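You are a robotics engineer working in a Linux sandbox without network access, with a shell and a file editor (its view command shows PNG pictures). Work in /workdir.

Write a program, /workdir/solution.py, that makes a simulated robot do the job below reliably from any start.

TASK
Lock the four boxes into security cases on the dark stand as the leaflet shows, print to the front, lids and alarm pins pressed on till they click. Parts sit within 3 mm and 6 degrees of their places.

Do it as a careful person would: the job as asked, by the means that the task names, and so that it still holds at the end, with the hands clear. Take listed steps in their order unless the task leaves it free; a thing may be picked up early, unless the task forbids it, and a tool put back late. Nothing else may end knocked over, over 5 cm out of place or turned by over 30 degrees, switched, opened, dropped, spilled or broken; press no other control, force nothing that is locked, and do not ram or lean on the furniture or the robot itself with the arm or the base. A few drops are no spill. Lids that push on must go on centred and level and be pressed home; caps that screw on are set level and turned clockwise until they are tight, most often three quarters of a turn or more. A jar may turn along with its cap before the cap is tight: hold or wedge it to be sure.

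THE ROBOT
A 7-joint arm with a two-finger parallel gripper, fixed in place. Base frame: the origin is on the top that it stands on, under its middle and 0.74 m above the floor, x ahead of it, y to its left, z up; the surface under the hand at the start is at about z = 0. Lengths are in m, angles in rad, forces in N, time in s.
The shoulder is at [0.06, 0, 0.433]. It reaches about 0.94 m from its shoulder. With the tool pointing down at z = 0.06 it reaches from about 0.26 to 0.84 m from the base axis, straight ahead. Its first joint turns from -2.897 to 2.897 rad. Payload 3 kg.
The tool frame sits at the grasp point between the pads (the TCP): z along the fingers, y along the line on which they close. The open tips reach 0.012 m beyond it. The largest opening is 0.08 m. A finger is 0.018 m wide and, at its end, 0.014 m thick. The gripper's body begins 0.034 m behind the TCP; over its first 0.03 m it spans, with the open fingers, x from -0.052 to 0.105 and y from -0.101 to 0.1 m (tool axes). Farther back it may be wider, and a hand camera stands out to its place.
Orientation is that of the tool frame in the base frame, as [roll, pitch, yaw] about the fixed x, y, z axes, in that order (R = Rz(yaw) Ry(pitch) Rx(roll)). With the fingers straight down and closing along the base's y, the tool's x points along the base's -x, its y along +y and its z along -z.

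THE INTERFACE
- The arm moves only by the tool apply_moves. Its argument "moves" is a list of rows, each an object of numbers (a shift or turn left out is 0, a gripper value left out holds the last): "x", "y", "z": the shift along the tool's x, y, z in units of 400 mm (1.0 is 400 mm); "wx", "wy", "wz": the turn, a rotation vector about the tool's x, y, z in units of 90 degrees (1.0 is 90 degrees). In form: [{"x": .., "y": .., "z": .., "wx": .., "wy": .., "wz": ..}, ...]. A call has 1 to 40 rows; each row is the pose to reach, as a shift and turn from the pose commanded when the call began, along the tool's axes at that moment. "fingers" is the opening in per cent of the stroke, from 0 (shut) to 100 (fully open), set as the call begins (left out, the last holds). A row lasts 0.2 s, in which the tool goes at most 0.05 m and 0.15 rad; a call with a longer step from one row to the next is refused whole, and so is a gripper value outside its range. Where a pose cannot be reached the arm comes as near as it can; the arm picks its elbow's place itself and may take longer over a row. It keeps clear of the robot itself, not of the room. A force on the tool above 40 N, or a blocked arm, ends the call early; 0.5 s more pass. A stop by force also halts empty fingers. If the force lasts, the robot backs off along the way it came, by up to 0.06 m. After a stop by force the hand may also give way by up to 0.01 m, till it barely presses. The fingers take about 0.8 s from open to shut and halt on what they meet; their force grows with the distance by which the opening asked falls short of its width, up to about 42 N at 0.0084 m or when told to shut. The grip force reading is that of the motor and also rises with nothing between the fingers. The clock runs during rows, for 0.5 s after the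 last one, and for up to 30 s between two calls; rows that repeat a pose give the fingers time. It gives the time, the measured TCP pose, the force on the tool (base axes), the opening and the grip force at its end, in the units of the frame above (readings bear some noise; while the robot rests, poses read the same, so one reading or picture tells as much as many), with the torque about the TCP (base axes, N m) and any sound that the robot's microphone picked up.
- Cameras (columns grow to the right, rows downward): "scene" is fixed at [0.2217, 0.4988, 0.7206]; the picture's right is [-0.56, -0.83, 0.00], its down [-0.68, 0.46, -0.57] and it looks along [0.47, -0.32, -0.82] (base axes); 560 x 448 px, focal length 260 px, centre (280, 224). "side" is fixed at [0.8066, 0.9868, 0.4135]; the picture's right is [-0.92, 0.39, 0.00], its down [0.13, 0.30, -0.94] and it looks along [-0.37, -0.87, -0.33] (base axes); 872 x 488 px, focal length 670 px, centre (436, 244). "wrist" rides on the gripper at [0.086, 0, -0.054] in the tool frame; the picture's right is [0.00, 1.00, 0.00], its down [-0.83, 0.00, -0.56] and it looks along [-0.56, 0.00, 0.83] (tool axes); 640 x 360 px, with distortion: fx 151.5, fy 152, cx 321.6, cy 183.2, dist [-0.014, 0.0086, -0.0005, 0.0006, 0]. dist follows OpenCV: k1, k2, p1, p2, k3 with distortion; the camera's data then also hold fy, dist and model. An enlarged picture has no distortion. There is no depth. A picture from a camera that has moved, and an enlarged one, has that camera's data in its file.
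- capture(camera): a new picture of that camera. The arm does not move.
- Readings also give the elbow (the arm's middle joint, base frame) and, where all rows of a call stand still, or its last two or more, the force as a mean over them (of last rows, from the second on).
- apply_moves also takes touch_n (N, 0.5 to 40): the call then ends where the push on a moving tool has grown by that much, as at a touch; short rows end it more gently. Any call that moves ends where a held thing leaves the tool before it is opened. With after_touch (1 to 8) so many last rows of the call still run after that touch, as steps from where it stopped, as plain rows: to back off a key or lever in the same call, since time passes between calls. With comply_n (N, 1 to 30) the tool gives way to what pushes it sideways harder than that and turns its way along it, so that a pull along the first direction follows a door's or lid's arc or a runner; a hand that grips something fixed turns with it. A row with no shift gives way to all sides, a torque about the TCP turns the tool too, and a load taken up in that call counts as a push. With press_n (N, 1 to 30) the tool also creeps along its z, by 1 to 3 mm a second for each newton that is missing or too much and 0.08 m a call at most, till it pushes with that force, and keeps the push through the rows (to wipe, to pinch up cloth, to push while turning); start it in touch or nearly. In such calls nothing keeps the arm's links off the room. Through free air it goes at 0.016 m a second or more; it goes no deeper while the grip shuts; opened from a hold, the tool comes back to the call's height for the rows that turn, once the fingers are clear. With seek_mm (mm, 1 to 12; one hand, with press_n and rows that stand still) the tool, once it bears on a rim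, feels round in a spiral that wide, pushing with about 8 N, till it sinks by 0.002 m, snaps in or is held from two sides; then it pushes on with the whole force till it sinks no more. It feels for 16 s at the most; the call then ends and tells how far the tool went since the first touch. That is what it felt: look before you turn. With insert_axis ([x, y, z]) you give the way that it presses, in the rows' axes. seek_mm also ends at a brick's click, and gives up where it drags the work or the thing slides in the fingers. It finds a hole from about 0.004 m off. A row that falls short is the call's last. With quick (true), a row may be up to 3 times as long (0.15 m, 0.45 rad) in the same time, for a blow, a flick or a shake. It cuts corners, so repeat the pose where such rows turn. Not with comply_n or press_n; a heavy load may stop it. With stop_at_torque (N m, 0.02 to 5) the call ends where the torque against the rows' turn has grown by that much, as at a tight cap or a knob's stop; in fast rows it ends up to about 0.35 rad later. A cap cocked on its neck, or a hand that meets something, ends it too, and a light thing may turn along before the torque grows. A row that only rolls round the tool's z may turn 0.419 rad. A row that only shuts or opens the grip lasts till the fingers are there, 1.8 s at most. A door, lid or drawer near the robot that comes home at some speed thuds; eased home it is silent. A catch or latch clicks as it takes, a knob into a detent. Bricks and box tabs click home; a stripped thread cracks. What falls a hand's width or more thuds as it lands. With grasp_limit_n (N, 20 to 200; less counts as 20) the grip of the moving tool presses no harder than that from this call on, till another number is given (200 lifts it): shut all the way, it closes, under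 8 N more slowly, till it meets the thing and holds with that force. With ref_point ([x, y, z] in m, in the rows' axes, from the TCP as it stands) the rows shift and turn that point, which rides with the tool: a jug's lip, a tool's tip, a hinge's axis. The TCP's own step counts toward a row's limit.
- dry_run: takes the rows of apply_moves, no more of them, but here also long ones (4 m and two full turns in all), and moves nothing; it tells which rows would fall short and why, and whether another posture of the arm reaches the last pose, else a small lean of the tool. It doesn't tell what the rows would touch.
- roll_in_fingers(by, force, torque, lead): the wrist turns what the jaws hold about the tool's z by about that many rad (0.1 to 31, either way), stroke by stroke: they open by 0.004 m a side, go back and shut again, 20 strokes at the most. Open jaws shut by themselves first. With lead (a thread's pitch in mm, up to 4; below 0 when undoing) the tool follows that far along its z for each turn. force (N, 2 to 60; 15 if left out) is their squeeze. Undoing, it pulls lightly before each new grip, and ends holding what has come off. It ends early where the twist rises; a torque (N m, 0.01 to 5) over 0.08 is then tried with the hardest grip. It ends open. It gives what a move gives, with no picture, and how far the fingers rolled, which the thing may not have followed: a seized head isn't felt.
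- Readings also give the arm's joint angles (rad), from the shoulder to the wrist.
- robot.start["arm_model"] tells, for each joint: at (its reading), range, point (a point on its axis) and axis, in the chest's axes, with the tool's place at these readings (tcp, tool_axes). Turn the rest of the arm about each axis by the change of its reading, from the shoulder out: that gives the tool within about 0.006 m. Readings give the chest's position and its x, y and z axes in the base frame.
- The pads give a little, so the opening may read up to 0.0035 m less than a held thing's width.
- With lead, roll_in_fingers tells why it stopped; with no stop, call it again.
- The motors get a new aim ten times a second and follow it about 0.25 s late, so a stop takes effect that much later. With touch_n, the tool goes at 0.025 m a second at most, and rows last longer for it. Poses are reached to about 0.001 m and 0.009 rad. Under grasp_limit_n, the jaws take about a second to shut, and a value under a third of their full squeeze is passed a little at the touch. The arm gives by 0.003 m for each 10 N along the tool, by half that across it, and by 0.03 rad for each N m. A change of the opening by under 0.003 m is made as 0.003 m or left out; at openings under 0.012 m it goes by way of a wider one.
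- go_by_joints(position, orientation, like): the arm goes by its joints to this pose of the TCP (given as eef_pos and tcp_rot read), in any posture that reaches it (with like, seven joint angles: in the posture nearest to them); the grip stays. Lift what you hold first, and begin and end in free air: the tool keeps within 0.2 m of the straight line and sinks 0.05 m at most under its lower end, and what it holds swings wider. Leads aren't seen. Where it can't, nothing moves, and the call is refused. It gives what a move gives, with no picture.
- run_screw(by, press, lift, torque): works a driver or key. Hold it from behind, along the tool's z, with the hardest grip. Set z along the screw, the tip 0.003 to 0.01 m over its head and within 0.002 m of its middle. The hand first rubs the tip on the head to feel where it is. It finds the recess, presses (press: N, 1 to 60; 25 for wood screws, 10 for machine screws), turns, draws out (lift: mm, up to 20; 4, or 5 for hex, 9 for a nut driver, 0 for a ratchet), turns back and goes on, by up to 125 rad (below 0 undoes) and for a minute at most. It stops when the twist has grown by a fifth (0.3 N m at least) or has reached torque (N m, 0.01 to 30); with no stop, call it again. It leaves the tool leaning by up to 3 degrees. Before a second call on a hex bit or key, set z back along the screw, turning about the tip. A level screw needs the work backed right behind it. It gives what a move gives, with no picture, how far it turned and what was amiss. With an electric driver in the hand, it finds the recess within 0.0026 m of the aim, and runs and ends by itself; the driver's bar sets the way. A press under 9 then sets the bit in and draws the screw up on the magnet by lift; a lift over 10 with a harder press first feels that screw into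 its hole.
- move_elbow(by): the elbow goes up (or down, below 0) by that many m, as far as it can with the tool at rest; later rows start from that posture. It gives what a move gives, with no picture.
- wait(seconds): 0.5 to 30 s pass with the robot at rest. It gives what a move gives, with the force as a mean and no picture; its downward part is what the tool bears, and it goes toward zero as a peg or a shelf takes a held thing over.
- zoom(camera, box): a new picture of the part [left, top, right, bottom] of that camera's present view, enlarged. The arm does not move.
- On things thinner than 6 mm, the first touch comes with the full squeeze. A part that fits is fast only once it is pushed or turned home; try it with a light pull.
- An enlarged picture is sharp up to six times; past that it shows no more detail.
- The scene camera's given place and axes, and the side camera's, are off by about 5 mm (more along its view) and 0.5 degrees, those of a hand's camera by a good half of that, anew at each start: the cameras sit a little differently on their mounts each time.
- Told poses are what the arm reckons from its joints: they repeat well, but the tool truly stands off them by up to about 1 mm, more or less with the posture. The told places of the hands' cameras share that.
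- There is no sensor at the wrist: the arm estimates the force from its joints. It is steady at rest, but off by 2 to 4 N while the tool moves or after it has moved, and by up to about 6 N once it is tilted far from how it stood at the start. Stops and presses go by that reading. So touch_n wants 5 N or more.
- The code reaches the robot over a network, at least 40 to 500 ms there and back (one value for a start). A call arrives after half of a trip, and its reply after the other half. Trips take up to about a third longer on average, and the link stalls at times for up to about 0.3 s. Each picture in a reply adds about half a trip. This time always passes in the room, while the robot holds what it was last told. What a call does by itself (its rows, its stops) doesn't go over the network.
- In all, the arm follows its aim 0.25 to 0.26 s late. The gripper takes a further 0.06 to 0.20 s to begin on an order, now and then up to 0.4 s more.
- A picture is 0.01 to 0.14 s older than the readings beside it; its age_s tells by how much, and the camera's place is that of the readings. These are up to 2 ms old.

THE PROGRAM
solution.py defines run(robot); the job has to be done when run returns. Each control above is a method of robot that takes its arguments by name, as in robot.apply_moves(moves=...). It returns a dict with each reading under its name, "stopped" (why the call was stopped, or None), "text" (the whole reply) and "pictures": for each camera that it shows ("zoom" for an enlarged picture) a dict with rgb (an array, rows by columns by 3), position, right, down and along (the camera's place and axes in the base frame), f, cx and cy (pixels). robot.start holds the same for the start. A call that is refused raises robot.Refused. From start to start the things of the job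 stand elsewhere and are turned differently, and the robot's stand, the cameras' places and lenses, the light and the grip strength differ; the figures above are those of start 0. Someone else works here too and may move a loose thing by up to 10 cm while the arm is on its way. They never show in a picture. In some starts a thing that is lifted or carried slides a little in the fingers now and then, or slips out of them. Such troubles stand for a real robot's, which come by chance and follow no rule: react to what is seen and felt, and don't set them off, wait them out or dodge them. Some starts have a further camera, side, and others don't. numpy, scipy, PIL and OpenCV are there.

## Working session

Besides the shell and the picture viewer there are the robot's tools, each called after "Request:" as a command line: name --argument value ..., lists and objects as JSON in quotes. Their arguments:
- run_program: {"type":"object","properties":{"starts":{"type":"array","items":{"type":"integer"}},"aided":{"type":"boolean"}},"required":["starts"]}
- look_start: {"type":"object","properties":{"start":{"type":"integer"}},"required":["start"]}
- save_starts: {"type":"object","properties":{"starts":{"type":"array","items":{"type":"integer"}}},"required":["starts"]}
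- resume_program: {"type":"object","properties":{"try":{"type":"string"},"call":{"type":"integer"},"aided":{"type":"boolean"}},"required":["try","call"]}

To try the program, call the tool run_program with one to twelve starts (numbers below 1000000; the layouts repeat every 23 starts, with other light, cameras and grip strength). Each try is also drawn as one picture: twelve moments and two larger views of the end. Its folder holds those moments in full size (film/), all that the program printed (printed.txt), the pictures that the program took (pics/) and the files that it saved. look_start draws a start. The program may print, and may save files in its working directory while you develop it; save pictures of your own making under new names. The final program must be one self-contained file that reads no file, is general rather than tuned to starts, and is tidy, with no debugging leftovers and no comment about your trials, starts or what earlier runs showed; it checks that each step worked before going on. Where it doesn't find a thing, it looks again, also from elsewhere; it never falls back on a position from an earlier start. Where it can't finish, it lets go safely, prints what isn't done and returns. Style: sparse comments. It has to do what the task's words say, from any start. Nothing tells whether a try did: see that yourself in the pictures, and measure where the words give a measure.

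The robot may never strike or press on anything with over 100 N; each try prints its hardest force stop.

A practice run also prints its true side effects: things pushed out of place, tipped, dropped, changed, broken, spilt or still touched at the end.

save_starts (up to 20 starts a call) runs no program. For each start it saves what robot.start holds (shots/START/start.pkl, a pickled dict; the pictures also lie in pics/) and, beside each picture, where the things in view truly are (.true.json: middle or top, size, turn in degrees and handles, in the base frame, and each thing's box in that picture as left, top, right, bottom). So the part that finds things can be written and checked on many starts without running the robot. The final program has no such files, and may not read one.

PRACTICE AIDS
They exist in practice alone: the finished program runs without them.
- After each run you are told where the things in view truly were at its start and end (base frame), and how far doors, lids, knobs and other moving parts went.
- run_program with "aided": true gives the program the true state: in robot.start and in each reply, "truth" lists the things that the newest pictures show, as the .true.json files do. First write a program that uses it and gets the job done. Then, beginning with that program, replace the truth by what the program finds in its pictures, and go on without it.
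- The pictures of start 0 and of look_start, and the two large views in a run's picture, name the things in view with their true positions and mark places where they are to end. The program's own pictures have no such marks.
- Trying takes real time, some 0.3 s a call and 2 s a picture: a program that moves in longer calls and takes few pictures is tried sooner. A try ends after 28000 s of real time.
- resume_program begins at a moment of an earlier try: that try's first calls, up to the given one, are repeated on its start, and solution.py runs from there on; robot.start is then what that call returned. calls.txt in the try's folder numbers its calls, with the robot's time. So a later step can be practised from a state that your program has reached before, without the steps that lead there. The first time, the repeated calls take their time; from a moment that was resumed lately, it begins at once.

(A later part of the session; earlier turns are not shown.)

```bash
cd /workdir; cat src/p4_grips.py src/p5_sight.py
```

```text
# ---------------------------------------------------------------- choosing a grip

def face_grips(kind, bounds, closing, dips, face):
    """Tool poses, widths and costs for fingers that reach over one face of a zone."""
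    low, high = np.reshape(bounds, (3, 2)).T
    size, across, topmost = high - low, np.cross(closing, face), face[2] > .5
    room = max(np.abs(across) @ size / 2 - PAD_HALF, 0)
    offsets = np.linspace(-room, room, 2 * int(room / (.008 if topmost else .016) + .6) + 1) if room > .004 else [0]
    tilts = np.radians(np.arange(-56, 57, 7) if topmost else np.arange(-54, 55, 9))
    middle, width = (low + high) / 2 + face * size / 2, closing @ size
    for side, tilt, offset, dip in itertools.product((1, -1), tilts, offsets, dips):
        z, y = np.sin(tilt) * across - np.cos(tilt) * face, side * closing
        tcp = middle + offset * across + (TIP * np.cos(tilt) + PAD_HALF * abs(np.sin(tilt)) - dip) * face
        x = np.cross(y, z)
        cost = ((dips[0] - dip) * 60 + max(width - .06, 0) * 40 + .3 * (not topmost)
                + (.15 * (1 - x[0]) if kind is not PIN else 1. * (dips[0] < .01)))
        if kind.hue:
            # How a box or pin leans in the fingers shows only if the camera sees one of its sides.
            eye = place(axes(x, y, z, tcp), CAMERA[:3, 3]) - (low + high) / 2
            cost += 1.5 * (1 - np.clip((np.abs(eye) - size / 2)[:2].max() / np.linalg.norm(eye) / .3, 0, 1)) ** 2
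        yield axes(x, y, z, tcp), width, cost


class Grips:
    """Ways to set the hand on a part: tool poses in the part's frame, with width, opening and cost."""

    def __init__(self, kind, found, play):
        self.kind = kind
        self.T, self.width, self.cost = (np.array(column) for column in zip(*found))
        self.opening = np.minimum(self.width + play, STROKE)

    @staticmethod
    def holding(kind):
        faces = (Z, X, -Z) if kind is PIN else (Z, X, Y, -X, -Y, -Z)
        found = [grip for bounds, closings, dips in kind.zones for k in closings for face in faces
                 if not face[k] and bounds[2 * k + 1] - bounds[2 * k] < STROKE - .006
                 for grip in face_grips(kind, bounds, np.eye(3)[k], dips, face)]
        T, width, _ = (np.array(column) for column in zip(*found))
        own = np.minimum(fingers(width + .002).at(T).gap(kind.hull) + .004, HAND.at(T).gap(kind.hull))
        return Grips(kind, itertools.compress(found, own > .004), .012)

    @staticmethod
    def pressing(kind):
        """Shut fingertips on the middle of the part's top."""
        top, found = 2 * kind.hull.half[0, 2] * Z, []
        for yaw, tilt in itertools.product(np.arange(24) * np.pi / 12, np.radians(np.arange(-42, 43, 7))):
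            T = frame(turn=yaw * Z) @ frame(turn=(np.pi + tilt) * Y)
            T[:3, 3] = top - place(T, np.array([PAD_HALF * np.sign(round(-T[2, 0], 3)), 0, TIP]))
            found.append((T, 0, 0))
        return Grips(kind, found, 0)

    @staticmethod
    def sliding():
        """The fingers in two of the stand's pockets, on the web between them."""
        front, back = ROWS['wide'] + HALVES['wide'][1] + PLAY, ROWS['tall'] - HALVES['tall'][1] - PLAY
        found = [grip for x in COLUMNS for grip in face_grips(STAND, (x, x, front, back, 0, STAND_TOP), Y, (.011,), Z)]
        return Grips(STAND, [grip for grip in found if grip[0][2, 2] < -.95], .01)

    def rate(self, T, rise, room, most, handicap=0, count=3000):
        """For each grip that costs under the most: its cost on the part at T, the tool's pose and the posture."""
        spins = 1 if self.kind is not PIN or not self.width.any() else 18 if most < 1.5 and T[2, 2] > .99 else 40
        tools = (T @ frame(turn=np.outer(np.arange(spins), 2 * np.pi / spins * Z)))[None] @ self.T[:, None]
        tilt = np.arccos(np.clip(-tools[..., 2, 2], -1, 1))
        lever = np.cross(tools[..., :3, 3] - place(T, self.kind.hull.T[0, :3, 3]), tools[..., :3, 1])[..., 2]
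        cost = (tilt ** 2 + (lever / .05) ** 2 + 3 * np.maximum(-tools[..., 2, 0] - .3, 0)) / 2
        cost += squeeze(1.15 - tilt, 0, .15)
        prior, q = (self.cost + handicap)[:, None] + cost, np.zeros(cost.shape + (7,))

        def cheapest(n):
            cost[(cost + prior >= most) | (cost + prior > np.sort(cost + prior, None)[:n][-1])] = np.inf
            return np.isfinite(cost)

        if (tried := cheapest(4 * count)).any():
            cost[tried] += hand_cost(tools[tried], self.opening[tried.nonzero()[0]], room)
        if (tried := cheapest(count)).any():
            extra, run = best_posture(raised(tools[tried][:, None], np.array([0, rise])), room)
            overhung = np.isinf(hand_cost(raised(tools[tried], .025), self.opening[tried.nonzero()[0]], room))
            cost[tried], q[tried] = np.where(overhung, np.inf, cost[tried] + extra), run[:, 0]
        best = np.arange(len(cost)), cost.argmin(1)
        return cost[best], tools[best], q[best]


def hand_cost(T, opening, room):
    """Cost of the hand's nearness to the room, for tool poses T."""
    if len(T) > BATCH:
        return np.concatenate([hand_cost(T[k:k + BATCH], opening[k:k + BATCH], room) for k in range(0, len(T), BATCH)])
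    body = HAND.at(T).gap(room.near(T[..., :3, 3], .19))
    tips = fingers(opening).at(T).gap(room.near(T[..., :3, 3], .08))
    plate = HAND.at(T).gap(PLATE)
    return squeeze(body, .003, .012) + .3 * squeeze(tips, .0008, .0015) + .5 * squeeze(plate, .016, .025)


# ---------------------------------------------------------------- fitting edges in pictures

class View:
    """An enlarged, hence undistorted, picture, with the pose of its camera and where the hand was."""

    def __init__(self, picture, correction=np.eye(4), hand=Blocks.of()):
        u, _, v = np.linalg.svd(np.c_[picture['right'], picture['down'], picture['along']])
        self.T = axes(*(u @ v).T, picture['position']) @ correction
        self.rgb, self.f, self.hand = picture['rgb'], picture['f'], hand
        self.centre = np.array([picture['cx'], picture['cy']]) - .5
        self.image = cv2.GaussianBlur(np.sqrt(self.rgb.astype(np.float32) + 12), (0, 0), .9)
        self.field, self.noise = edge_field(self.image)

    def pixels(self, local):
        return self.centre + self.f * local[..., :2] / np.maximum(local[..., 2:], 1e-3)

    def project(self, T, points):
        return self.pixels(place(inv(self.T) @ T, points))

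    def holds(self, uv, margin=4):
        return ((uv > margin) & (uv < np.array(self.rgb.shape[1::-1]) - 1 - margin)).all(-1)

    def edges_near(self, uv, along, reach):
        """The likeliest edge across each point: its offset in pixels, and a weight."""
        normal, steps = along @ [[0, 1], [-1, 0]], np.arange(-reach - 1, reach + 1.01, .5)
        line = uv[:, None] + steps[:, None] * normal[:, None]
        profile = np.mean([read(self.image, line + k * along[:, None], cv2.INTER_CUBIC)
                           for k in (-3, -1.5, 0, 1.5, 3)], 0)
        slope = np.linalg.norm(profile[:, 2:] - profile[:, :-2], axis=2) / self.noise
        before, at, after, steps = slope[:, :-2], slope[:, 1:-1], slope[:, 2:], steps[2:-2]
        merit = ((at >= after) & (at > before)) * at / (at + 4) * np.exp(-(steps / reach) ** 2)
        k = np.arange(len(uv)), merit.argmax(1)
        between = (before[k] - after[k]) / np.minimum(before[k] - 2 * at[k] + after[k], -1e-6) / 4
        return steps[k[1]] + between.clip(-.5, .5), normal, (merit[k] > 0) * at[k] ** 2 / (at[k] ** 2 + 9)


def read(image, uv, how=cv2.INTER_LINEAR):
    table = uv.reshape(len(uv), -1, 2).astype(np.float32)
    return cv2.remap(image, table, None, how, borderMode=cv2.BORDER_REPLICATE).reshape(uv.shape[:-1] + (-1,))


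def edge_field(image):
    """Edge directions as vectors at the doubled angle, of a length up to 1, and the level of the grain."""
    gy, gx = np.gradient(image, axis=(0, 1))
    xx, xy, yy = dot(gx, gx), dot(gx, gy), dot(gy, gy)
    tensor = cv2.GaussianBlur(np.dstack([xx - yy, 2 * xy, xx + yy]), (0, 0), .7)
    noise = max(np.sqrt(np.quantile(tensor[..., 2], .35)), .012)
    return tensor[..., :2] / (tensor[..., 2:] + 9 * noise ** 2), noise


def doubled(along):
    return np.stack([along[..., 1] ** 2 - along[..., 0] ** 2, -2 * along[..., 0] * along[..., 1]], -1)


def dots(edges, step):
    """Points along edges, and the edges' directions there."""
    run = edges[:, 1] - edges[:, 0]
    counts = np.maximum(np.linalg.norm(run, axis=1) // step, 1).astype(int)
    which = np.repeat(np.arange(len(edges)), counts)
    fractions = np.concatenate([(np.arange(n) + .5) / n for n in counts])
    return edges[which, 0] + run[which] * fractions[:, None], unit(run[which])


def outline(kind, eye):
    side = unit(np.cross(Z, eye))
    limbs = [[z * Z + r * s * side for z in ends] for r, *ends in kind.rounds for s in (1, -1)]
    return np.concatenate([kind.edges, np.reshape(limbs, (-1, 2, 3))])


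class Sighting:
    """The edge points of a thing that a view should show."""

    def __init__(self, view, kind, T, hiders):
        eye = place(inv(T), view.T[:3, 3])
        self.step = max(.001, 4 * np.linalg.norm(eye) / view.f)
        points, ways = dots(outline(kind, eye), self.step)
        uv = view.project(T, points)
        # An edge that is seen nearly end on keeps only as many points as its length in the picture calls for.
        spans = np.linalg.norm(view.project(T, points + self.step * ways) - uv, axis=1)
        facing = ~kind.solids.hide(eye, points) & (np.diff(np.cumsum(np.minimum(spans / 3, 1)).round(), prepend=0) > 0)
        seen = facing & view.holds(uv) & ~hiders.hide(view.T[:3, 3], place(T, points))
        self.view, self.points, self.ways = view, points[seen], ways[seen]
        self.share = seen.sum() / facing.sum() if seen.sum() >= 12 else 0

    def trace(self, T):
        uv = self.view.project(T, self.points)
        return uv, unit(self.view.project(T, self.points + 1e-4 * self.ways) - uv)

    def score(self, T):
        """How well the picture's edges lie along the thing's: near 0 by chance, 1 at best."""
        if not self.share:
            return 0
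        uv, along = self.trace(T)
        return dot(read(self.view.field, uv), doubled(along)).mean()


def adjust(sightings, poses, sigma, x, reaches=(3, 2, 1.5)):
    """Refines the parameters x, where poses(x) gives a pose for each sighting and sigma their prior spread."""
    for reach in reaches:
        rows = []
        nudged = [poses(x + dx) for dx in 1e-5 * np.eye(len(x))]
        for k, (s, T) in enumerate(zip(sightings, poses(x))):
            uv, along = s.trace(T)
            offset, normal, weight = s.view.edges_near(uv, along, reach)
            moved = s.view.project(np.array([n[k] for n in nudged]), s.points)
            rows.append((dot(moved - uv, normal).T / 1e-5, offset, weight))
        J, offset, weight = map(np.concatenate, zip(*rows))
        step = np.zeros(len(x))
        for _ in range(6):
            w = weight / (1 + ((J @ step - offset) / (.3 * reach)) ** 2) / 2
            step = np.linalg.solve(J.T @ (J * w[:, None]) + np.diag(sigma ** -2), J.T @ (w * offset) - x / sigma ** 2)
        x = x + step
    return x


def locate(view, kind, T, spread, hiders, pivot=None):
    """Best pose of a thing near T, and its score; spread bounds the shifts and turns in the pivot's axes."""
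    pivot, spread = T if pivot is None else pivot, np.array(spread)
    rest = inv(pivot) @ T

    def pose(x):
        return pivot @ frame(x[..., :3], x[..., 3:]) @ rest

    first = Sighting(view, kind, T, hiders)
    if not first.share:
        return T, 0
    thin = slice(None, None, len(first.points) // 250 + 1)
    points, (uv, along) = first.points[thin], (a[thin] for a in first.trace(T))
    travel = np.linalg.norm(view.project(pose(np.diag(spread)), points) - uv, axis=-1).mean(1)
    grain = next(g for g in 2.5 * 1.15 ** np.arange(40) if np.prod(2 * (travel // g) + 1) < 5000)
    grid = [np.arange(-n, n + 1) * s / (n + .5) for n, s in zip(travel // grain, spread)]
    grid = np.stack(np.meshgrid(*grid), -1).reshape(-1, 6)
    field = cv2.GaussianBlur(view.field, (0, 0), .35 * grain)
    merit = dot(read(field, view.project(pose(grid), points)), doubled(along)).mean(1)
    found = []
    for _ in range(3):
        x = grid[merit.argmax()]
        merit[np.linalg.norm((grid - x) / spread * travel, axis=1) < 2.2 * grain] = -1
        sighting = Sighting(view, kind, pose(x), hiders)
        if sighting.share:
            x = adjust([sighting], lambda x: [pose(x)], spread / 2, x, (grain, 2, 1.5))
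            found.append((pose(x), sighting.score(pose(x))))
    return max(found, key=lambda f: f[1], default=(T, 0))


def search(view, group, centre, radius, yaws, cell=.004):
    """Likely level poses of a group within the radius of the centre, best first."""
    points, ways = dots(group.tops, 2.5 * cell)
    points, ways = points[np.abs(ways[:, 2]) < .3], ways[np.abs(ways[:, 2]) < .3]
    n, rim = int(radius / cell), int(np.linalg.norm(points[:, :2], axis=1).max() / cell) + 2
    ticks = np.arange(-n - rim, n + rim + 1) * cell
    ground = np.stack(np.broadcast_arrays(ticks[None] + centre[0], ticks[:, None] + centre[1], 0), -1)
    image = cv2.GaussianBlur(view.image, (0, 0), max(.3 * view.f * cell / np.linalg.norm(view.T[:3, 3] - centre), .3))
    levels, level_of = np.unique(np.round((points[:, 2] + centre[2]) / cell) * cell, return_inverse=True)
    fields = [edge_field(read(image, uv))[0] * view.holds(uv)[..., None]
              for uv in (view.project(np.eye(4), ground + level * Z) for level in levels)]
    found = []
    for yaw in yaws:
        T, total = frame(turn=yaw * Z), 0
        cells = np.round(place(T, points)[:, :2] / cell).astype(int) + rim
        for (i, j), way, level in zip(cells, doubled(place(T, ways)).astype(np.float32), level_of):
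            total = total + fields[level][j:j + 2 * n + 1, i:i + 2 * n + 1] @ way
        j, i = np.unravel_index(total.argmax(), total.shape)
        found.append((total[j, i], frame(ground[j + rim, i + rim] + centre[2] * Z, yaw * Z)))
    best = []
    for _, T in sorted(found, key=lambda f: -f[0]):
        if all(apart(T, B)[0] > .015 or apart(T, B)[1] > .3 for B in best):
            best.append(T)
    return best[:3]


def finger_marks(width):
    """The edges of the pads that the hand camera sees, in the tool frame."""
    near, far, back, tip = .0094, -.0079, PAD_BACK, .0107
    marks = np.array([((near, .0093, -.0035), (near, .0093, .009)), ((near, .01425, -.0035), (near, .01425, .009)),
                      ((near, .001, back), (near, .007, back)), ((far, .001, back), (far, .007, back)),
                      ((.008, .0081, back), (-.008, .0081, back)), ((near, .0098, tip), (near, .0132, tip))])
    marks += width / 2 * Y
    return Kind('fingers', np.concatenate([marks, marks * (1, -1, 1)]), [])
```

```bash
cd /workdir; cat src/p6_hunt.py src/p7_motion.py
```

```text
# ---------------------------------------------------------------- finding a part that lies anyhow

CELL, BINS = .004, 12
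FLIPS = np.array([np.diag(d) for d in ((1, 1, 1, 1), (-1, -1, 1, 1), (1, -1, -1, 1), (-1, 1, -1, 1))])


def directions(n):
    """Unit vectors in all directions, n to an eighth of a turn."""
    ticks = np.array(list(itertools.product(range(-n, n + 1), repeat=3)))
    return unit(np.tan(ticks[np.abs(ticks).max(1) == n] * np.pi / 4 / n))


def upright(up):
    """The least turn that makes this direction point up."""
    return frame(turn=np.arccos(np.clip(up[2], -1, 1)) * unit(np.cross(up + 1e-9 * X, Z)))


def silhouette(view, blocks):
    mask = np.zeros(view.rgb.shape[:2], np.uint8)
    for corners in place(inv(view.T), blocks.corners()).reshape(-1, 8, 3):
        if corners[:, 2].min() > .005:
            cv2.fillConvexPoly(mask, cv2.convexHull(view.pixels(corners).astype(np.int32)), 1)
    return mask


class Clues:
    """What a view shows of a kind of part, leaving out what the known things account for."""

    def __init__(self, view, kind, known):
        self.view, self.hiders = view, Blocks.join([view.hand, MOUNT] + [t.kind.solids.at(t.T) for t in known])
        lines = np.zeros(view.rgb.shape[:2], np.uint8)
        for thing in known:
            s = Sighting(view, thing.kind, thing.T, self.hiders)
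            for u, along in zip(*s.trace(thing.T)):
                cv2.line(lines, np.rint(u - 3 * along).astype(int), np.rint(u + 3 * along).astype(int), 1, 3)
        self.fresh = 1 - lines.astype(np.float32)
        smooth = cv2.GaussianBlur(view.rgb.astype(np.float32), (0, 0), .8)
        hue, self.vivid, _ = cv2.split(cv2.cvtColor(smooth, cv2.COLOR_RGB2HSV))
        if kind.hue is not None:
            twins = silhouette(view, Blocks.join([t.kind.solids.at(t.T) for t in known if t.kind is kind]))
            alike = np.abs((hue - kind.hue[0] + 180) % 360 - 180) < 24
            self.tint = alike * ((self.vivid - kind.hue[1]) / .17).clip(0, 1) * (1 - .6 * twins)

    def support(self, kind, T):
        """The length of edge, and of colour, that speaks for a pose less that against it; and the length in view."""
        s = Sighting(self.view, kind, T, self.hiders)
        if not s.share:
            return np.zeros(2)
        uv, along = s.trace(T)
        weight = s.step * (.3 + .7 * read(self.fresh, uv)[:, 0])
        merit = weight @ (dot(read(self.view.field, uv), doubled(along)) - .3)
        if kind.hue is not None:
            core = silhouette(self.view, Blocks(kind.hull.T[:1], kind.hull.half[:1] * .7).at(T))
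            merit += weight.sum() * min((self.tint * core).sum() / max(core.sum(), 1) - .45, 0)
        return np.array([merit, weight.sum()])

    def contrast(self, kind, T):
        """How much more of the part's colour lies just inside its outline than just outside."""
        mask, bare = silhouette(self.view, kind.solids.at(T)), silhouette(self.view, self.view.hand) == 0
        depths = [cv2.distanceTransform(side, cv2.DIST_L2, 3) for side in (mask, 1 - mask)]
        inside, outside = (self.tint[bare & (depth > 1.5) & (depth < 7)] for depth in depths)
        return (inside.sum() - outside.sum()) / max(len(inside), len(outside), 1)

    def print_match(self, kind, T):
        """How well the pale patches on a box's front and back agree with its print."""
        half, view, total = kind.hull.half[0], self.view, 0
        for side in (1, -1):
            x, z = np.meshgrid(*[np.arange(.003 - h, h - .002, .002) for h in half[::2]])
            points = np.stack([x, side * half[1] + 0 * x, z + half[2]], -1).reshape(-1, 3)
            facing = side * unit(place(inv(T), view.T[:3, 3]) - points.mean(0))[1]
            points = points[view.holds(view.project(T, points)) & ~self.hiders.hide(view.T[:3, 3], place(T, points))]
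            if facing > .15 and len(points) > 40:
                inked = kind.patches.distances(points).min(1) < 0
                vivid = read(self.vivid, view.project(T, points))[:, 0]
                if 0 < inked.mean() < 1:
                    total -= facing * len(points) / x.size * np.corrcoef(inked, vivid)[0, 1]
        return total

    def volume(self, cells, ways, tinted):
        """For each way that an edge may run, and last for the colour: how well each cell is borne out, in per cent."""
        view, eye = self.view, self.view.T[:3, 3]
        local = place(inv(view.T), cells).astype(np.float32)
        uv = view.pixels(local)
        seen = view.holds(uv) & (local[..., 2] > .03)
        hiders = self.hiders.near(np.linspace(eye, cells.mean((0, 1, 2)), 8), .25)
        hidden = [hiders.hide(eye, level.reshape(-1, 3), .003).reshape(level.shape[:2])
                  for level in cells[::2, ::2, ::2]]
        seen &= ~np.repeat(hidden, 2, 0).repeat(2, 1).repeat(2, 2)
        u, v = np.moveaxis(np.where(seen[..., None], uv + .5, 0).astype(int), -1, 0)
        size = 2 * int(.7 * CELL * view.f / np.median(local[..., 2]) + .5) + 1
        disc, angles = cv2.getStructuringElement(cv2.MORPH_ELLIPSE, (size, size)), np.arange(BINS) * np.pi / BINS
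        maps = [cv2.dilate((view.field @ d).clip(0) ** 4 * (.35 + .65 * self.fresh), disc)
                for d in doubled(np.c_[np.cos(angles), np.sin(angles)]).astype(np.float32)]
        found, slope = (100 * np.dstack(maps)).astype(np.int8)[v, u], local[..., :2] / local[..., 2:]
        layers = []
        for way in (ways @ view.T[:3, :3]).astype(np.float32):
            angle = np.arctan2(way[1] - slope[..., 1] * way[2], way[0] - slope[..., 0] * way[2])
            bins = np.rint(angle * BINS / np.pi).astype(int) % BINS
            layers.append(np.take_along_axis(found, bins[..., None], -1)[..., 0])
        return np.where(seen, layers + [(100 * self.tint[v, u] if tinted else 0 * u).astype(np.int8)], np.int8(25))


def rough_poses(clues, kind, centre, radius, ceiling):
    """Poses of a part, its foot under the ceiling and its middle within the radius, that the views bear out best."""
    corners, ways = kind.hull.corners(), directions(2)[:49]
    middle = (corners.min(0) + corners.max(0)) / 2
    rim = int(np.linalg.norm(corners - middle, axis=1).max() / CELL) + 2
    n, levels = 2 * (int(radius / CELL) + rim), int(ceiling / CELL) + 1
    ticks = np.arange(n) - n // 2
    k = np.meshgrid(np.arange(levels + 2 * rim + levels % 2), ticks, ticks, indexing='ij')
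    cells = np.stack(k[::-1], -1) * CELL + centre * (1, 1, 0)
    volume = sum((c.volume(cells, ways, kind.hue is not None) for c in clues), np.int16([-40 * len(clues)]))
    volume = volume.reshape(len(ways) + 1, -1) // len(clues)
    inner = np.minimum(*(np.minimum(a, -a) for a in k[1:]))[:levels].ravel() > rim - n // 2
    first, last = np.flatnonzero(inner)[[0, -1]]
    barred, found = np.where(inner, 0, -9999).astype(np.int16)[first:last], []
    body = Blocks(kind.hull.T[:1], kind.hull.half[:1] / 2).corners().repeat(2, 0)
    ups = directions(4)
    for up in ups[(ups[:, :2].min(1) >= 0) & (ups[:, 1] * (kind is PIN) == 0) | (kind.hue is None)]:
        eye = middle + .3 * up + 1e-6 * X
        points, along = (np.concatenate(a) for a in zip(*[dots(e[None], .002) for e in outline(kind, eye)]))
        keep = np.flatnonzero(~kind.solids.hide(eye, points) & (np.abs(along @ up) < .9))
        keep = keep[np.unique(np.c_[points[keep] // .007, np.abs(along[keep]).argmax(1)], axis=0, return_index=True)[1]]
        points, along = np.concatenate([points[keep], body[:99 * (kind.hue is not None)]]), along[keep]
        for yaw in np.arange(36) * np.pi / 18:
            T = frame(turn=yaw * Z) @ upright(up)
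            T[:3, 3] = np.r_[-place(T, middle)[:2], -place(T, corners)[:, 2].min()]
            offsets = np.rint(place(T, points) / CELL).astype(int) @ (1, n, n * n)
            layers = np.full(len(points), -1)
            layers[:len(along)] = np.abs(along @ T[:3, :3].T @ ways.T).argmax(1)
            total = barred.copy()
            for layer, offset in zip(layers, offsets):
                total += volume[layer, first + offset:last + offset]
            found.append((total.max() / len(points) ** .5, frame(cells.reshape(-1, 3)[first + total.argmax()]) @ T))
    return [T for _, T in sorted(found, key=lambda f: -f[0])]


def refine(clues, kind, T):
    """The pose near T that fits all views best."""
    centre, sigma = kind.hull.T[0], np.array([.004] * 3 + [.1, .1, .001 if kind is PIN else .1])
    wide = max(6, np.mean([.006 * c.view.f / apart(c.view.T, T @ centre)[0] for c in clues]))
    for reach in ((wide, .65 * wide), (.45 * wide, 2, 1.5)):
        sightings = [s for c in clues if (s := Sighting(c.view, kind, T, c.hiders)).share]
        if sightings:
            def poses(x):
                return [T @ centre @ frame(x[:3], x[3:]) @ inv(centre)] * len(sightings)

            T = poses(adjust(sightings, poses, sigma, np.zeros(6), reach))[0]
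    return T


def credit(clues, kind, T):
    """How much the views speak for a pose: as a length of edge, and as a score from 0 to 1."""
    merit, length = sum(c.support(kind, T) for c in clues)
    return merit, .3 + merit / max(length, .04 * len(clues))


def soundness(kind, T, solids):
    """How well a part would rest on the solids: 0 deep inside them, and less than 1 in the air."""
    # An upright pin stands in a hole, which the solids leave out, so only its head counts.
    count = 1 if kind is PIN and T[2, 2] > .95 and T[2, 3] > SHANK else None
    gap = Blocks(kind.hull.T[:count], kind.hull.half[:count]).at(T).gap(solids)
    return np.interp(gap, (-.011, -.004, .003, .009), (0, 1, 1, .6))


def hunt(clues, kind, solids, centre, radius, ceiling, guesses):
    """The likeliest pose of a part that rests on the solids, and its score."""
    def judged(T):
        T = refine(clues, kind, T)
        (merit, score), weight = credit(clues, kind, T), soundness(kind, T, solids)
        # A lid would show more edges with its plug up, so for lids their fit counts twice.
        return merit * weight * (max(score - .3, 0) if kind in LIDS.values() else 1), T, score * (weight > .3)

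    starts, middle = [], kind.hull.T[0]
    for T in rough_poses(clues, kind, centre, radius, ceiling)[:600]:
        gaps = [apart(T @ middle, S @ middle) for S in starts]
        if len(starts) < 30 and all(d > .007 or a > .3 for d, a in gaps) and sum(d < .025 for d, _ in gaps) < 10:
            starts.append(T)
    found = sorted(map(judged, starts + guesses), key=lambda f: -f[0])
    changes = np.concatenate([FLIPS[1:], frame(SIDES * .0035), frame(turn=SIDES * .15)])
    for _ in range(2):
        found = sorted(found + [judged(T) for T in found[0][1] @ middle @ changes @ inv(middle)], key=lambda f: -f[0])
    return found[0][1:]


def right_way_up(clues, kind, T):
    """Of the poses in which a box has the same outline, the one that its print shows; and whether that is plain."""
    middle = kind.hull.T[0]
    poses = T @ middle @ FLIPS @ inv(middle)
    matches = np.array([sum(c.print_match(kind, P) for c in clues) for P in poses])
    second, best = np.sort(matches)[-2:]
    return poses[matches.argmax()], best > max(1.6 * second, second + .3, .4)


# ---------------------------------------------------------------- moving the arm

def between(A, B, fractions):
    fractions = np.asarray(fractions)[:, None]
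    T = frame(turn=fractions * turn_of(B @ inv(A))) @ A
    T[:, :3, 3] = A[:3, 3] + fractions * (B - A)[:3, 3]
    return T


def eased(A, B, pace=.035):
    """A straight run of poses that starts and ends gently."""
    distance, angle = apart(A, B)
    t = np.linspace(0, 1, int(1.5 * max(distance / pace, angle / .12)) + 3)[1:]
    return list(between(A, B, t * t * (3 - 2 * t)))


def steady(A, B, pace):
    return list(between(A, B, np.linspace(0, 1, int(apart(A, B)[0] / pace) + 2)[1:]))


class Space:
    """The postures that keep the arm, and the body that it carries, a margin off the room and off the robot."""

    def __init__(self, room, body, margin):
        self.room, self.body, self.margin = room, body, margin

    def clear(self, q0, q1):
        q = np.linspace(q0, q1, int(np.abs(q1 - q0).max() / .04) + 1)
        T = forward(q)[0]
        to_room, to_self = arm_gaps(q, self.room)
        to_trunk = self.body.distances(place(inv(T), TRUNK[:, :3])) - TRUNK[:, 3:]
        return (min(to_room.min(), to_self.min(), to_trunk.min()) > self.margin / 2 and T[:, 2, 2].max() < .3
                and self.body.at(T).gap(self.room.near(T[:, :3, 3], .22)).min() > self.margin)

    def column(self, T, q, least):
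        """The clear postures straight above T, each with its rise and the tool's height."""
        found = []
        for rise in np.r_[np.arange(0, least, .02), least + np.arange(0, .24, .015)]:
            q = track(raised(T, rise), q)
            if q is None or rise and min(arm_gaps(q, self.room)) < .004:
                break
            if rise >= least and self.clear(q, q):
                found.append((rise, T[2, 3] + rise, q))
        return found

    def route(self, starts, goals):
        """How far to rise in one column, and the postures to swing through to the other; none if no way is found."""
        def cost(pair):
            (rise, start, _), (drop, goal, _) = pair
            return max(start, goal) + .3 * (rise + drop) + .02 * (rise > 0)

        if not (starts and goals):
            return 0, []
        for (rise, _, q0), (_, _, q1) in sorted(itertools.product(starts, goals), key=cost):
            if self.clear(q0, q1):
                return rise, [q1]
        trees = [[[q] for *_, q in column[:7:2]] for column in (starts, goals)]
        middle, chance = (starts[0][2] + goals[0][2]) / 2, np.random.default_rng(0)
        for k, spread in enumerate(np.linspace(.15, 1, 1200)):
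            via = (middle + spread * chance.normal(size=7)).clip(LIMITS[:, 0] + .1, LIMITS[:, 1] - .1)
            if not self.clear(via, via):
                continue
            nearest = [min(tree, key=lambda path: np.linalg.norm(path[-1] - via)) for tree in trees]
            joins = [self.clear(path[-1], via) for path in nearest]
            if all(joins):
                way = self.shortened(nearest[0] + [via] + nearest[1][::-1])
                return next(rise for rise, _, q in starts if q is way[0]), way[1:]
            if any(joins) and k > 300:
                side = joins.index(True)
                trees[side].append(nearest[side] + [via])
        return 0, []

    def shortened(self, way):
        skip = next(k for k in range(len(way) - 1, 0, -1) if k == 1 or self.clear(way[0], way[k]))
        return way[:1] + (self.shortened(way[skip:]) if skip < len(way) - 1 else way[skip:])


class Arm:
    """The robot's moves, in base-frame poses."""

    def __init__(self, robot):
        self.robot, self.clicks, self.least_width = robot, 0, -1
        self.note(robot.start)
        self.aim = self.T

    def note(self, reply, aim=None):
        self.T = frame(reply['eef_pos'], Rotation.from_euler('xyz', reply['tcp_rot']).as_rotvec())
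        self.q, self.force = np.array(reply['joint angles']), np.array(reply['wrist_force'])
        self.width, self.stopped = reply['grip_width'], reply['stopped']
        self.aim = self.T if self.stopped else aim
        sounds = [line for line in reply['text'].splitlines() if line.startswith('heard')]
        self.clicks += any('click' in line or 'snap' in line for line in sounds)
        if self.width < self.least_width:
            raise Trouble('the part slipped out of the fingers')

    def follow(self, poses, opening=None, **options):
        """Runs through the poses; false if the arm was stopped."""
        if opening is not None:
            options['fingers'] = float(np.clip(100 * opening / STROKE, 0, 100))
        for k in range(0, len(poses), 40):
            part = poses[k:k + 40]
            rows = [np.r_[D[:3, 3] / .4, turn_of(D) / (np.pi / 2)].tolist() for D in inv(self.aim) @ part]
            moves = [dict(zip(('x', 'y', 'z', 'wx', 'wy', 'wz'), row)) for row in rows]
            self.note(self.robot.apply_moves(moves=moves, **options), part[-1])
            if self.stopped:
                return False
        return True

    def glide(self, T, opening=None):
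        """Goes straight to T through free air."""
        if not self.follow(eased(self.aim, T), opening) or apart(self.T, T)[0] > .004:
            self.aim = self.T
            raise Trouble('the arm fell short of its aim')

    def feel(self, T, pace, force):
        """Goes straight toward T; false if it met that force on the way."""
        return self.follow(steady(self.aim, T, pace), touch_n=force)

    def grip(self, opening):
        self.least_width = -1
        self.follow([self.aim], opening)

    def swing(self, q):
        """Goes to a posture along the straight line between the joint angles, in hops that hardly bow."""
        def flat(q0, q1):
            path = forward(np.linspace(q0, q1, 15))[0][:, :3, 3]
            bow = np.linalg.norm(path - np.linspace(path[0], path[-1], 15), axis=1).max()
            return bow < .16 and path[:, 2].min() > min(path[0, 2], path[-1, 2]) - .035

        hops = next(h for h in (np.linspace(self.q, q, n) for n in itertools.count(2)) if all(map(flat, h, h[1:])))
        for q in hops[1:]:
            self.hop(q)

    def hop(self, q, splits=3):
        T = forward(q)[0]
        try:
            self.note(self.robot.go_by_joints(position=T[:3, 3].tolist(), like=q.tolist(),
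                                              orientation=Rotation.from_matrix(T[:3, :3]).as_euler('xyz').tolist()), T)
        except self.robot.Refused:
            if splits:
                self.hop((self.q + q) / 2, splits - 1)
                self.hop(q, splits - 1)
            else:
                self.follow(list(forward(np.linspace(self.q, q, int(np.abs(q - self.q).sum() / .06) + 2))[0]))
        if self.stopped:
            raise Trouble('the arm was stopped on its way')

    def rise(self, height, way=Z):
        """Goes straight up by that much, or as far as the arm can."""
        q, line = self.q, frame(np.linspace(0, height * way, 6)[1:]) @ self.aim
        goals = [T for T in line if q is not None and (q := track(T, q)) is not None]
        if goals and not self.follow(eased(self.aim, goals[-1])):
            raise Trouble('the arm was stopped on its way up')
        if apart(self.aim, self.T)[0] > .004:
            self.aim = self.T

    def back_away(self, room, body):
        """Turns the joints a little, to take the links away from whatever they are close to."""
        options = self.q + np.random.default_rng(0).uniform(-.2, .2, (200, 7))
        paths = np.linspace(self.q, options.clip(LIMITS[:, 0] + .05, LIMITS[:, 1] - .05), 6, axis=1)
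        gaps = np.minimum(*arm_gaps(paths, room))
        for k in np.argsort(-gaps[:, -1]):
            if gaps[k].argmin() == 0 and body.at(forward(paths[k])[0]).gap(room).min() > .01:
                return self.swing(paths[k, -1])

    def travel(self, T, q, least, room, load=Blocks.of()):
        """Goes over everything in the room to a place at least so high above T, where the posture would be q."""
        body = Blocks.join([HAND, fingers(self.width), load])
        for _ in range(2):
            if min(arm_gaps(self.q, room)) < .004:
                self.back_away(room, body)
        for margin in (.018, .018, .009, .009, .004):
            space = Space(room, body, margin)
            rise, stops = space.route(space.column(forward(self.q)[0], self.q, 0), space.column(T, q, least))
            if rise:
                self.rise(rise + .003)
            if stops and Space(room, body, .6 * margin).clear(self.q, stops[0]):
                for stop in stops:
                    self.swing(stop)
                return
        raise NoWay('no clear way for the arm')
```

```bash
cd /workdir; cat src/p8_scene.py
```

```text
# ---------------------------------------------------------------- what is where

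# How far a thing may be from where it is thought to be: shifts and turns in its own axes, or the tool's.
STANDING = (.007, .007, .0008, .004, .004, .1)
SHIFTED = (.012, .012, .0008, .004, .004, .1)
FAR_OFF = (.02, .02, .0008, .004, .004, .1)
LYING = (.006, .006, .002, .02, .02, .06)
FIRM = (.0022, .0012, .0022, .004, .004, .004)
SLID = (.009, .0012, .009, .012, .03, .012)
SEATED = (.002, .002, .001, .004, .004, .03)
SNUG = (.002, .002, .0015, .015, .015, .03)
PLACED = (.003, .003, .008, .05, .05, .05)
RESTING = (.007, .007, .0015, .002, .002, .014)
ROUGH = (.012, .012, .004, .01, .01, .08)
LEAFLET_PLACE = np.array([.1, .1, 0])
FAINT, SEEN, SURE = .34, .5, .62


def square(centre, half, height=0):
    return np.array([(centre[0] + x, centre[1] + y, height) for x in (-half, 0, half) for y in (-half, 0, half)])


class Scene:
    """The things on the table and the cameras that see them."""

    def __init__(self, robot, arm):
        self.robot, self.arm, self.things, self.correction = robot, arm, [], np.eye(4)
        self.furniture = Blocks.join([TABLE, PLATE, CEILING])
        self.mount = inv(arm.T) @ View(robot.start['pictures']['wrist']).T

    def add(self, kind, T, seat=None):
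        self.things.append(Thing(kind, T, seat))
        return self.things[-1]

    def shift(self, thing, T):
        change = T @ inv(thing.T)
        for other in self.family(thing):
            other.T = change @ other.T

    def lose(self, part):
        for thing in self.family(part):
            thing.lost, thing.fitted, thing.seat = True, False, None

    def known(self, *without):
        return [t for t in self.things if t not in without and not t.lost]

    def room(self, *without):
        return Blocks.join([self.furniture] + [t.kind.hull.at(t.T) for t in self.known(*without)])

    def hiders(self, view, *without):
        return Blocks.join([view.hand] + [t.kind.solids.at(t.T) for t in self.known(*without)])

    def solids(self, *without):
        return Blocks.join([TABLE, MOUNT] + [t.kind.solids.at(t.T) for t in self.known(*without)])

    def family(self, root):
        return [t for t in self.things if t.within(root)]

    def group(self, root):
        return Kind.group([(t.kind, inv(root.T) @ t.T) for t in self.family(root)])

    def corners(self, things):
        return np.concatenate([t.kind.hull.at(t.T).corners() for t in things])

    def fence(self, roots):
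        """Puts the wall, with the brackets of its shelf, behind these things and behind the hand."""
        yaw = np.angle(sum(np.exp(1j * yaw_of(t.T)) for t in roots))
        middle = frame(np.mean([t.T[:3, 3] for t in roots], 0), yaw * Z)
        ahead = np.r_[[t.T[:3, 3] + .22 * middle[:3, 1] for t in roots], HAND.at(self.arm.T).corners()]
        self.wall = middle @ frame((place(inv(middle), ahead)[:, 1].max() + .03) * Y)
        self.furniture = Blocks.join([TABLE, PLATE, CEILING, WALLS.at(self.wall)])

    def bench(self, step):
        """Points all over the part of the table that the job takes up."""
        grid = [(x, y, 0) for x in np.arange(-.5, .501, step) for y in np.arange(-.1, -.65, -step)]
        return place(self.wall, np.array(grid))

    def free_spots(self):
        """A few bare places on the table, in easy reach."""
        spots, standing = self.bench(.02), Blocks.join([MOUNT] + [t.kind.hull.at(t.T) for t in self.known()])
        space = np.min([standing.distances(spots + z * Z).min(1) for z in (.005, .06, .12, .2)], 0)
        cost = (2 * squeeze(space, .035, .13) + (np.linalg.norm(spots - SHOULDER * X, axis=1) / .15 - 3.1) ** 2
                + np.linalg.norm(spots - self.stand.T[:3, 3], axis=1))
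        chosen = []
        while len(chosen) < 3 and np.isfinite(cost.min()):
            chosen.append(spots[cost.argmin()])
            cost[np.linalg.norm(spots - chosen[-1], axis=1) < .1] = np.inf
        return chosen

    def look(self, points, margin=.012):
        """An enlarged picture of these points from the hand camera."""
        arm, lens = self.arm, self.robot.start['pictures']['wrist']
        size = np.array(lens['rgb'].shape[1::-1])
        local = place(inv(arm.T @ self.mount), points.reshape(-1, 3))
        depth = np.maximum(local[:, 2:], .02)
        uv = (lens['cx'], lens['cy']) + lens['f'] * local[:, :2] / depth
        rim = lens['f'] * margin / depth
        low, high = (uv - rim).min(0).clip(0, size), (uv + rim).max(0).clip(0, size)
        half = np.maximum((high - low) / 2, size / 8)
        centre = ((low + high) / 2).clip(half, size - half)
        reply = self.robot.zoom(camera='wrist', box=np.r_[centre - half, centre + half].tolist())
        return View(reply['pictures']['zoom'], self.correction, Blocks.join([fingers(arm.width), HAND_FRONT]).at(arm.T))

    def look_at(self, thing):
        return self.look(self.corners([thing]))

    def go_and_see(self, points, room, earlier=(), facing=0 * Z):
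        """Takes the hand camera to where it sees these points from near by, and from a new side."""
        options, middle, hiders = [], (points.min(0) + points.max(0)) / 2, self.room()
        yaws, tilts = np.arange(12) * np.pi / 6, np.arange(-.9, .6, .24)
        for yaw, tilt, distance in itertools.product(yaws, tilts, (.16, .22, .3, .4, .5, .6)):
            T = frame(turn=yaw * Z) @ frame(turn=(np.pi + tilt) * Y)
            T[:3, 3] = middle - place(T @ self.mount, distance * unit(Z - .2 * Y))
            camera = T @ self.mount
            local, side = place(inv(camera), points), unit(camera[:3, 3] - middle)
            slope = local[:, :2] / np.maximum(local[:, 2:], 1e-3)
            missed = (np.abs(slope[:, 0]) > 1.5) | (slope[:, 1] < -1.1) | (slope[:, 1] > .35)
            missed |= hiders.hide(camera[:3, 3], points + .003 * Z)
            repeated = sum(6 * max(side @ unit(v.T[:3, 3] - middle) - .8, 0)
                           + .4 * max(1.6 - apart(v.T, camera)[1], 0) for v in earlier)
            options.append((T, 6 * missed.mean() + 2 * distance - side[2] - 2 * abs(side @ facing) + repeated))
        T, cost = map(np.array, zip(*options))
        extra, q = best_posture(T[:, None], room)
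        cost += .5 * extra + squeeze(Blocks.join([HAND, fingers(STROKE)]).at(T).gap(room), .025, .04)
        cost += .08 * np.nan_to_num(np.abs(q[:, 0] - self.arm.q)).max(1)
        for k in cost.argsort()[:min(np.isfinite(cost).sum(), 3)]:
            with contextlib.suppress(NoWay):
                return self.arm.travel(T[k], q[k, 0], 0, room)
        raise NoWay('no place to look from')

    def accept(self, thing, T, score):
        """Takes a fit over if it is good enough; the more it surprises, the better it has to be."""
        corners = thing.kind.hull.corners()
        moved = np.linalg.norm(place(T, corners) - place(thing.T, corners), axis=1).mean()
        if good := score > np.interp(moved, (.0025, .008), (FAINT, SEEN)):
            self.shift(thing, T)
        return good

    def find(self, view, thing, spread=STANDING):
        """Brings a thing's pose up to date if the view shows it about where it was."""
        pivot = thing.T
        if thing.T[2, 2] < .995:
            spread, pivot = LYING, frame(thing.middle())
        elif thing.kind is PIN:
            spread = (*spread[:5], 1e-3)
        hiders = self.hiders(view, thing).near(np.linspace(view.T[:3, 3], thing.T[:3, 3], 6), .16)
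        return self.accept(thing, *locate(view, thing.kind, thing.T, spread, hiders, pivot))

    def stays(self, view, part):
        """Whether a fitted part is still in its place; what is in a case stays with the case."""
        if part.seat is not self.stand:
            return True
        return locate(view, part.kind, part.T, SEATED, self.hiders(view, part))[1] > FAINT

    def find_held(self, view, part, trust):
        """Brings the held part's pose up to date; it counts as unmoved unless another fits better by the trust."""
        kind, tool, expected = part.kind, self.arm.T, part.T
        clues = Clues(view, kind, self.known(part))
        hiders = clues.hiders.near(np.linspace(view.T[:3, 3], expected[:3, 3], 6), .16)
        leans = tool @ frame(turn=np.outer(np.arange(-.25, .26, .05), Y)) @ inv(tool) @ expected
        fits = [locate(view, kind, expected, FIRM, hiders, tool)]
        fits += [locate(view, kind, T, SLID, hiders, tool) for T in leans]
        merits = [score - .3 * apart(T, expected)[1] + (2 * clues.contrast(kind, T) if kind.patches else 0)
                  for T, score in fits]
        T, score = fits[np.argmax(merits + trust * np.eye(len(fits))[0])]
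        if kind.patches:
            # A box's distance shows poorly, but what slides in the fingers goes down rather than sideways.
            pad = place(inv(expected) @ tool, .004 * Z)
            ray, shift = unit(place(T, pad) - view.T[:3, 3]), place(T, pad) - place(expected, pad)
            T = frame(ray * np.clip(-shift[:2] @ ray[:2] / (ray[:2] @ ray[:2] + .04), -.0045, .002)) @ T
        return self.accept(part, T, score)

    def align(self, views, root):
        """Brings up to date the pose of a thing and all that sits in it, taken as one piece."""
        group, family = self.group(root), self.family(root)
        T, score = max((locate(v, group, root.T, RESTING, self.hiders(v, *family)) for v in views), key=lambda f: f[1])
        if score > SEEN and len(views) > 1:
            sightings = [s for v in views if (s := Sighting(v, group, T, self.hiders(v, *family))).share]
            x = adjust(sightings, lambda x: [T @ frame(x[:3], x[3:])] * len(sightings),
                       np.array(RESTING) / 2, np.zeros(6))
            T = T @ frame(x[:3], x[3:])
        return self.accept(root, T, score)

    def calibrate(self, views):
        """Finds how the hand camera sits on its mount, from the fingers and from views of the level stand."""
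        marks, tool, nothing, far = finger_marks(self.arm.width), self.arm.T, Blocks.of(), views[-1]
        near = self.look(place(tool, marks.edges))
        pads = locate(near, marks, tool, (.008, .008, .008, .001, .001, .001), nothing)[0]
        first = inv(near.T) @ tool @ inv(pads) @ near.T
        seen = locate(far, STAND, self.stand.T, (.016, .016, .012, .02, .02, .06), self.hiders(far, self.stand))[0]
        level = far.T @ first @ inv(far.T) @ seen
        level = frame(level[:3, 3] * (1, 1, 0), yaw_of(level) * Z)
        sightings = [Sighting(near, marks, pads, nothing)]
        sightings += [Sighting(v, STAND, seen, self.hiders(v, self.stand)) for v in views]
        if not all(s.share for s in sightings):
            return False

        def poses(x):
            undo, stand = inv(frame(x[:3], x[3:6])), level @ frame(x[6:9], x[9:12])
            placed = [tool, *frame(x[12:].reshape(-1, 3)) @ stand]
            return [s.view.T @ undo @ inv(s.view.T) @ T for s, T in zip(sightings, placed)]

        sigma = np.array([.004] * 3 + [.007] * 3 + [.005, .005, .0007, .0007, .0007, .02] + [.0004] * 3 * len(views))
        x = adjust(sightings, poses, sigma, np.r_[first[:3, 3], 0 * sigma[3:]], (9, 7, 5, 3, 2, 1.5, 1.5))
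        if min(s.score(T) for s, T in zip(sightings, poses(x))) < SEEN:
            return False
        change = frame(x[:3], x[3:6])
        self.correction, self.stand.T = self.correction @ change, level @ frame(x[6:9], x[9:12])
        for view in views:
            view.T = view.T @ change
        return True

    def seek(self, root, views, centre, radius, swing=np.pi, least=SEEN):
        """Searches the views for a thing together with what sits in it; gives how well it was seen."""
        if root.kind is LEAFLET:
            front = self.trays['lid tray'].T
            centre, radius, yaws = place(front, LEAFLET_PLACE), .13, yaw_of(front) + np.arange(-.3, .31, .06)
        else:
            yaws = yaw_of(root.T) + np.arange(-swing, swing, .087)
        group, fits = self.group(root), [(root.T, 0)]
        for view in views:
            for T in search(view, group, centre * (1, 1, 0), radius, yaws):
                T, score = locate(view, group, T, ROUGH, view.hand)
                if group.hull.at(T).gap(MOUNT) > -.015:
                    fits.append((T, score * min(2 * Sighting(view, group, T, view.hand).share, 1) ** .5))

        def backing(T, score):
            """A fit counts for more where other views agree with it."""
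            return score + sum(max(s - .3, 0) for S, s in fits
                               if S is not T and (np.array(apart(S, T)) < (.03, .1)).all())

        T, score = max(fits, key=lambda fit: backing(*fit))
        # The leaflet's four straight sides fit by chance more easily than the other things' edges.
        score -= .2 * (root.kind is LEAFLET)
        if score > least:
            self.shift(root, frame(T[:3, 3] * (1, 1, 0), yaw_of(T) * Z))
        return score

    def spot(self, root, views, centre, radius):
        """Whether the views show a thing anywhere; a faint find is looked at again, enlarged."""
        score = self.seek(root, views, centre, radius, least=FAINT)
        if FAINT < score < SURE:
            return self.seek(root, [self.look(self.corners(self.family(root)), .04)], root.T[:3, 3], .04) > SEEN
        return score >= SURE

    def survey(self):
        """Finds the stand, the trays with their parts and the leaflet, and calibrates the hand camera."""
        arm, layer = self.arm, TABLE.at(frame(.27 * Z))
        self.stand, self.leaflet, self.trays = self.add(STAND, np.eye(4)), self.add(LEAFLET, np.eye(4)), {}
        for kind in TRAYS:
            self.trays[kind.name] = tray = self.add(kind, np.eye(4))
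            for part, spot in kind.parts:
                self.add(part, frame(spot), tray)
        arm.rise(max(.32 - arm.T[2, 3], .001))
        missing = roots = [self.stand, *self.trays.values()]
        views = [View(p) for p in self.robot.start['pictures'].values()]
        spots = np.array([(x, y, 0) for x in np.arange(-.3, .9, .05) for y in np.arange(-.9, .91, .05)])
        spots = spots[(np.linalg.norm(spots, axis=1) < .9) & (MOUNT.distances(spots).min(1) > .08)]
        centre, radius = .15 * X, .84
        while missing := [t for t in missing if not self.spot(t, views, centre, radius)]:
            if found := [t for t in roots if t not in missing]:
                self.fence(found)
            spots = spots[[all(np.linalg.norm(spot - t.T[:3, 3]) > .17 for t in found) for spot in spots]]
            if not len(spots):
                raise Trouble('not found: ' + ', '.join(t.kind.name for t in missing))
            centre, radius = spots[np.linalg.norm(spots - (found[0].T if found else arm.T)[:3, 3], axis=1).argmin()], .4
            spots, views = spots[np.linalg.norm(spots - centre, axis=1) > .17], []
            with contextlib.suppress(NoWay):
                self.go_and_see(square(centre, .22), Blocks.join([self.furniture, layer]))
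                views = [self.look(square(centre, .22), .1)]
        self.fence(roots)
        aloft = Blocks.join([self.furniture, layer])
        tried, good, self.leaflet.T = [], [], self.trays['lid tray'].T @ frame(LEAFLET_PLACE)
        while len(good) < 2 and len(tried) < 5:
            self.go_and_see(self.corners(self.known(self.leaflet) if good else [self.stand]), aloft, tried)
            tried.append(self.look(self.corners([self.stand]), .05))
            if self.seek(self.stand, tried[-1:], self.stand.T[:3, 3], .12) > SEEN and self.calibrate(good + tried[-1:]):
                good.append(tried[-1])
        if not good:
            raise Trouble('the stand is not seen well')
        self.review(aloft, tried[-1:])

    def review(self, room, views=()):
        """Looks at everything again, from other sides if need be; parts that are not in their places count as lost."""
        views, todo = list(views), self.known()
        for attempt in range(3):
            if attempt or not views:
                self.go_and_see(self.corners([t for t in todo if t.kind is not LEAFLET] or todo), room, views)
            for root in [t for t in self.known() if t.seat is None and any(u.within(t) for u in todo)]:
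                family = self.family(root)
                view = self.look(self.corners(family), .1 if root.kind is LEAFLET else .03)
                if root in todo and not root.kind.zones:
                    if self.seek(root, [view], root.T[:3, 3], .03, .2) < SURE:
                        reach, swing = (.25, np.pi) if attempt and root.kind in TRAYS and len(family) > 2 else (.13, .8)
                        wide = self.look(self.corners(family), reach)
                        if self.seek(root, [wide], root.T[:3, 3], reach, swing) < SEEN:
                            continue
                        view = self.look(self.corners(family), .03)
                    todo.remove(root)
                todo = [t for t in todo
                        if not (t in family and (self.stays(view, t) if t.fitted else self.find(view, t)))]
            views.append(view)
            if not todo:
                break
        for thing in todo:
            if thing.kind.zones and not (thing.fitted and thing.root() in todo):
                self.lose(thing)

    def height(self, centre, reach):
        corners = self.corners(self.known(self.leaflet))
        return corners[np.linalg.norm((corners - centre)[:, :2], axis=1) < reach, 2].max(initial=0)

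    def go_aloft(self):
        """Lifts the hand; gives the room with a layer over the table for things whose places are in doubt."""
        arm, hand = self.arm, Blocks.join([HAND, fingers(self.arm.width)])
        layer = max(self.height(0, 2) + .025, .135)
        arm.rise(max(layer + .03 - hand.at(arm.T).corners()[:, 2].min(), .002))
        return Blocks.join([self.room(), TABLE.at(frame(min(layer, hand.at(arm.T).corners()[:, 2].min() - .02) * Z))])

    def track_down(self, part):
        """Searches for a lost part round the place where it last was, and then farther out."""
        last, found = part.middle() * (1, 1, 0), []
        around = sorted(self.bench(.25), key=lambda c: np.linalg.norm(c - last))
        for centre in [last] + [c for c in around if MOUNT.distances(c).min() > .075][:8]:
            with contextlib.suppress(NoWay):
                found += self.search_round(part, centre, self.go_aloft())
            if any(score > .55 for _, score in found):
                break
        T, score = max(found, key=lambda f: f[1], default=(None, 0))
        if score < .45:
            return False
        part.T, part.lost, part.stray = T, False, True
        return True

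    def search_round(self, part, centre, room, radius=.19):
        """Poses, with their scores, in which a lost part seems to lie: low down first, then on top of things."""
        kind, views, found = part.kind, [], []
        for _ in range(3):
            self.go_and_see(square(centre, .11, .02), room, views)
            views.append(self.look(square(centre, .14, .02), .04))
        for root in [self.stand, *self.trays.values()]:
            if np.linalg.norm(root.T[:3, 3] - centre) < radius + .13:
                self.align(views, root)
        clues, top = [Clues(v, kind, self.known()) for v in views], self.height(centre, radius)
        for ceiling in (.045, top + .008)[:1 + int(top > .04)]:
            T, score = hunt(clues, kind, self.solids(), centre, radius, ceiling, [part.T])
            if score > FAINT:
                found.append(self.confirm(kind, T, clues, room))
                if found[-1][1] > .55:
                    break
        return found

    def confirm(self, kind, T, earlier, room):
        """Looks at a likely pose from close by; at a box from more sides, till its print is plain."""
        views, plain, solids = [], True, self.solids()
        while len(views) < 2 or not plain and len(views) < 5:
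            points = kind.hull.at(T).corners()
            self.go_and_see(points, room, views, T[:3, 1] * bool(kind.patches and views))
            views.append(self.look(points, .03))
            if len(views) > 1:
                clues = [Clues(v, kind, self.known()) for v in views]
                T, _ = hunt(earlier + clues, kind, solids, points.mean(0), .05, max(points[:, 2].min(), 0) + .015, [T])
                score = credit(clues, kind, T)[1] * (soundness(kind, T, solids) > .3)
                if kind.patches and score > .4:
                    T, plain = right_way_up(clues, kind, T)
        return T, score

    def settle(self, part):
        """Takes a part that seems nearly level to be so, and to lie on what it seems a little sunk into."""
        T, lifts = part.T, np.arange(0, .0061, .0005)
        up = T[:3, :3] @ SIDES[(SIDES @ T[2, :3]).argmax()]
        if up[2] > .998:
            T = frame(part.middle()) @ upright(up) @ frame(-part.middle()) @ T
        gaps = part.kind.hull.at(raised(T, lifts)).gap(self.solids(part))
        part.T = raised(T, lifts[(2 * gaps.clip(max=0) - lifts).argmax()])
```

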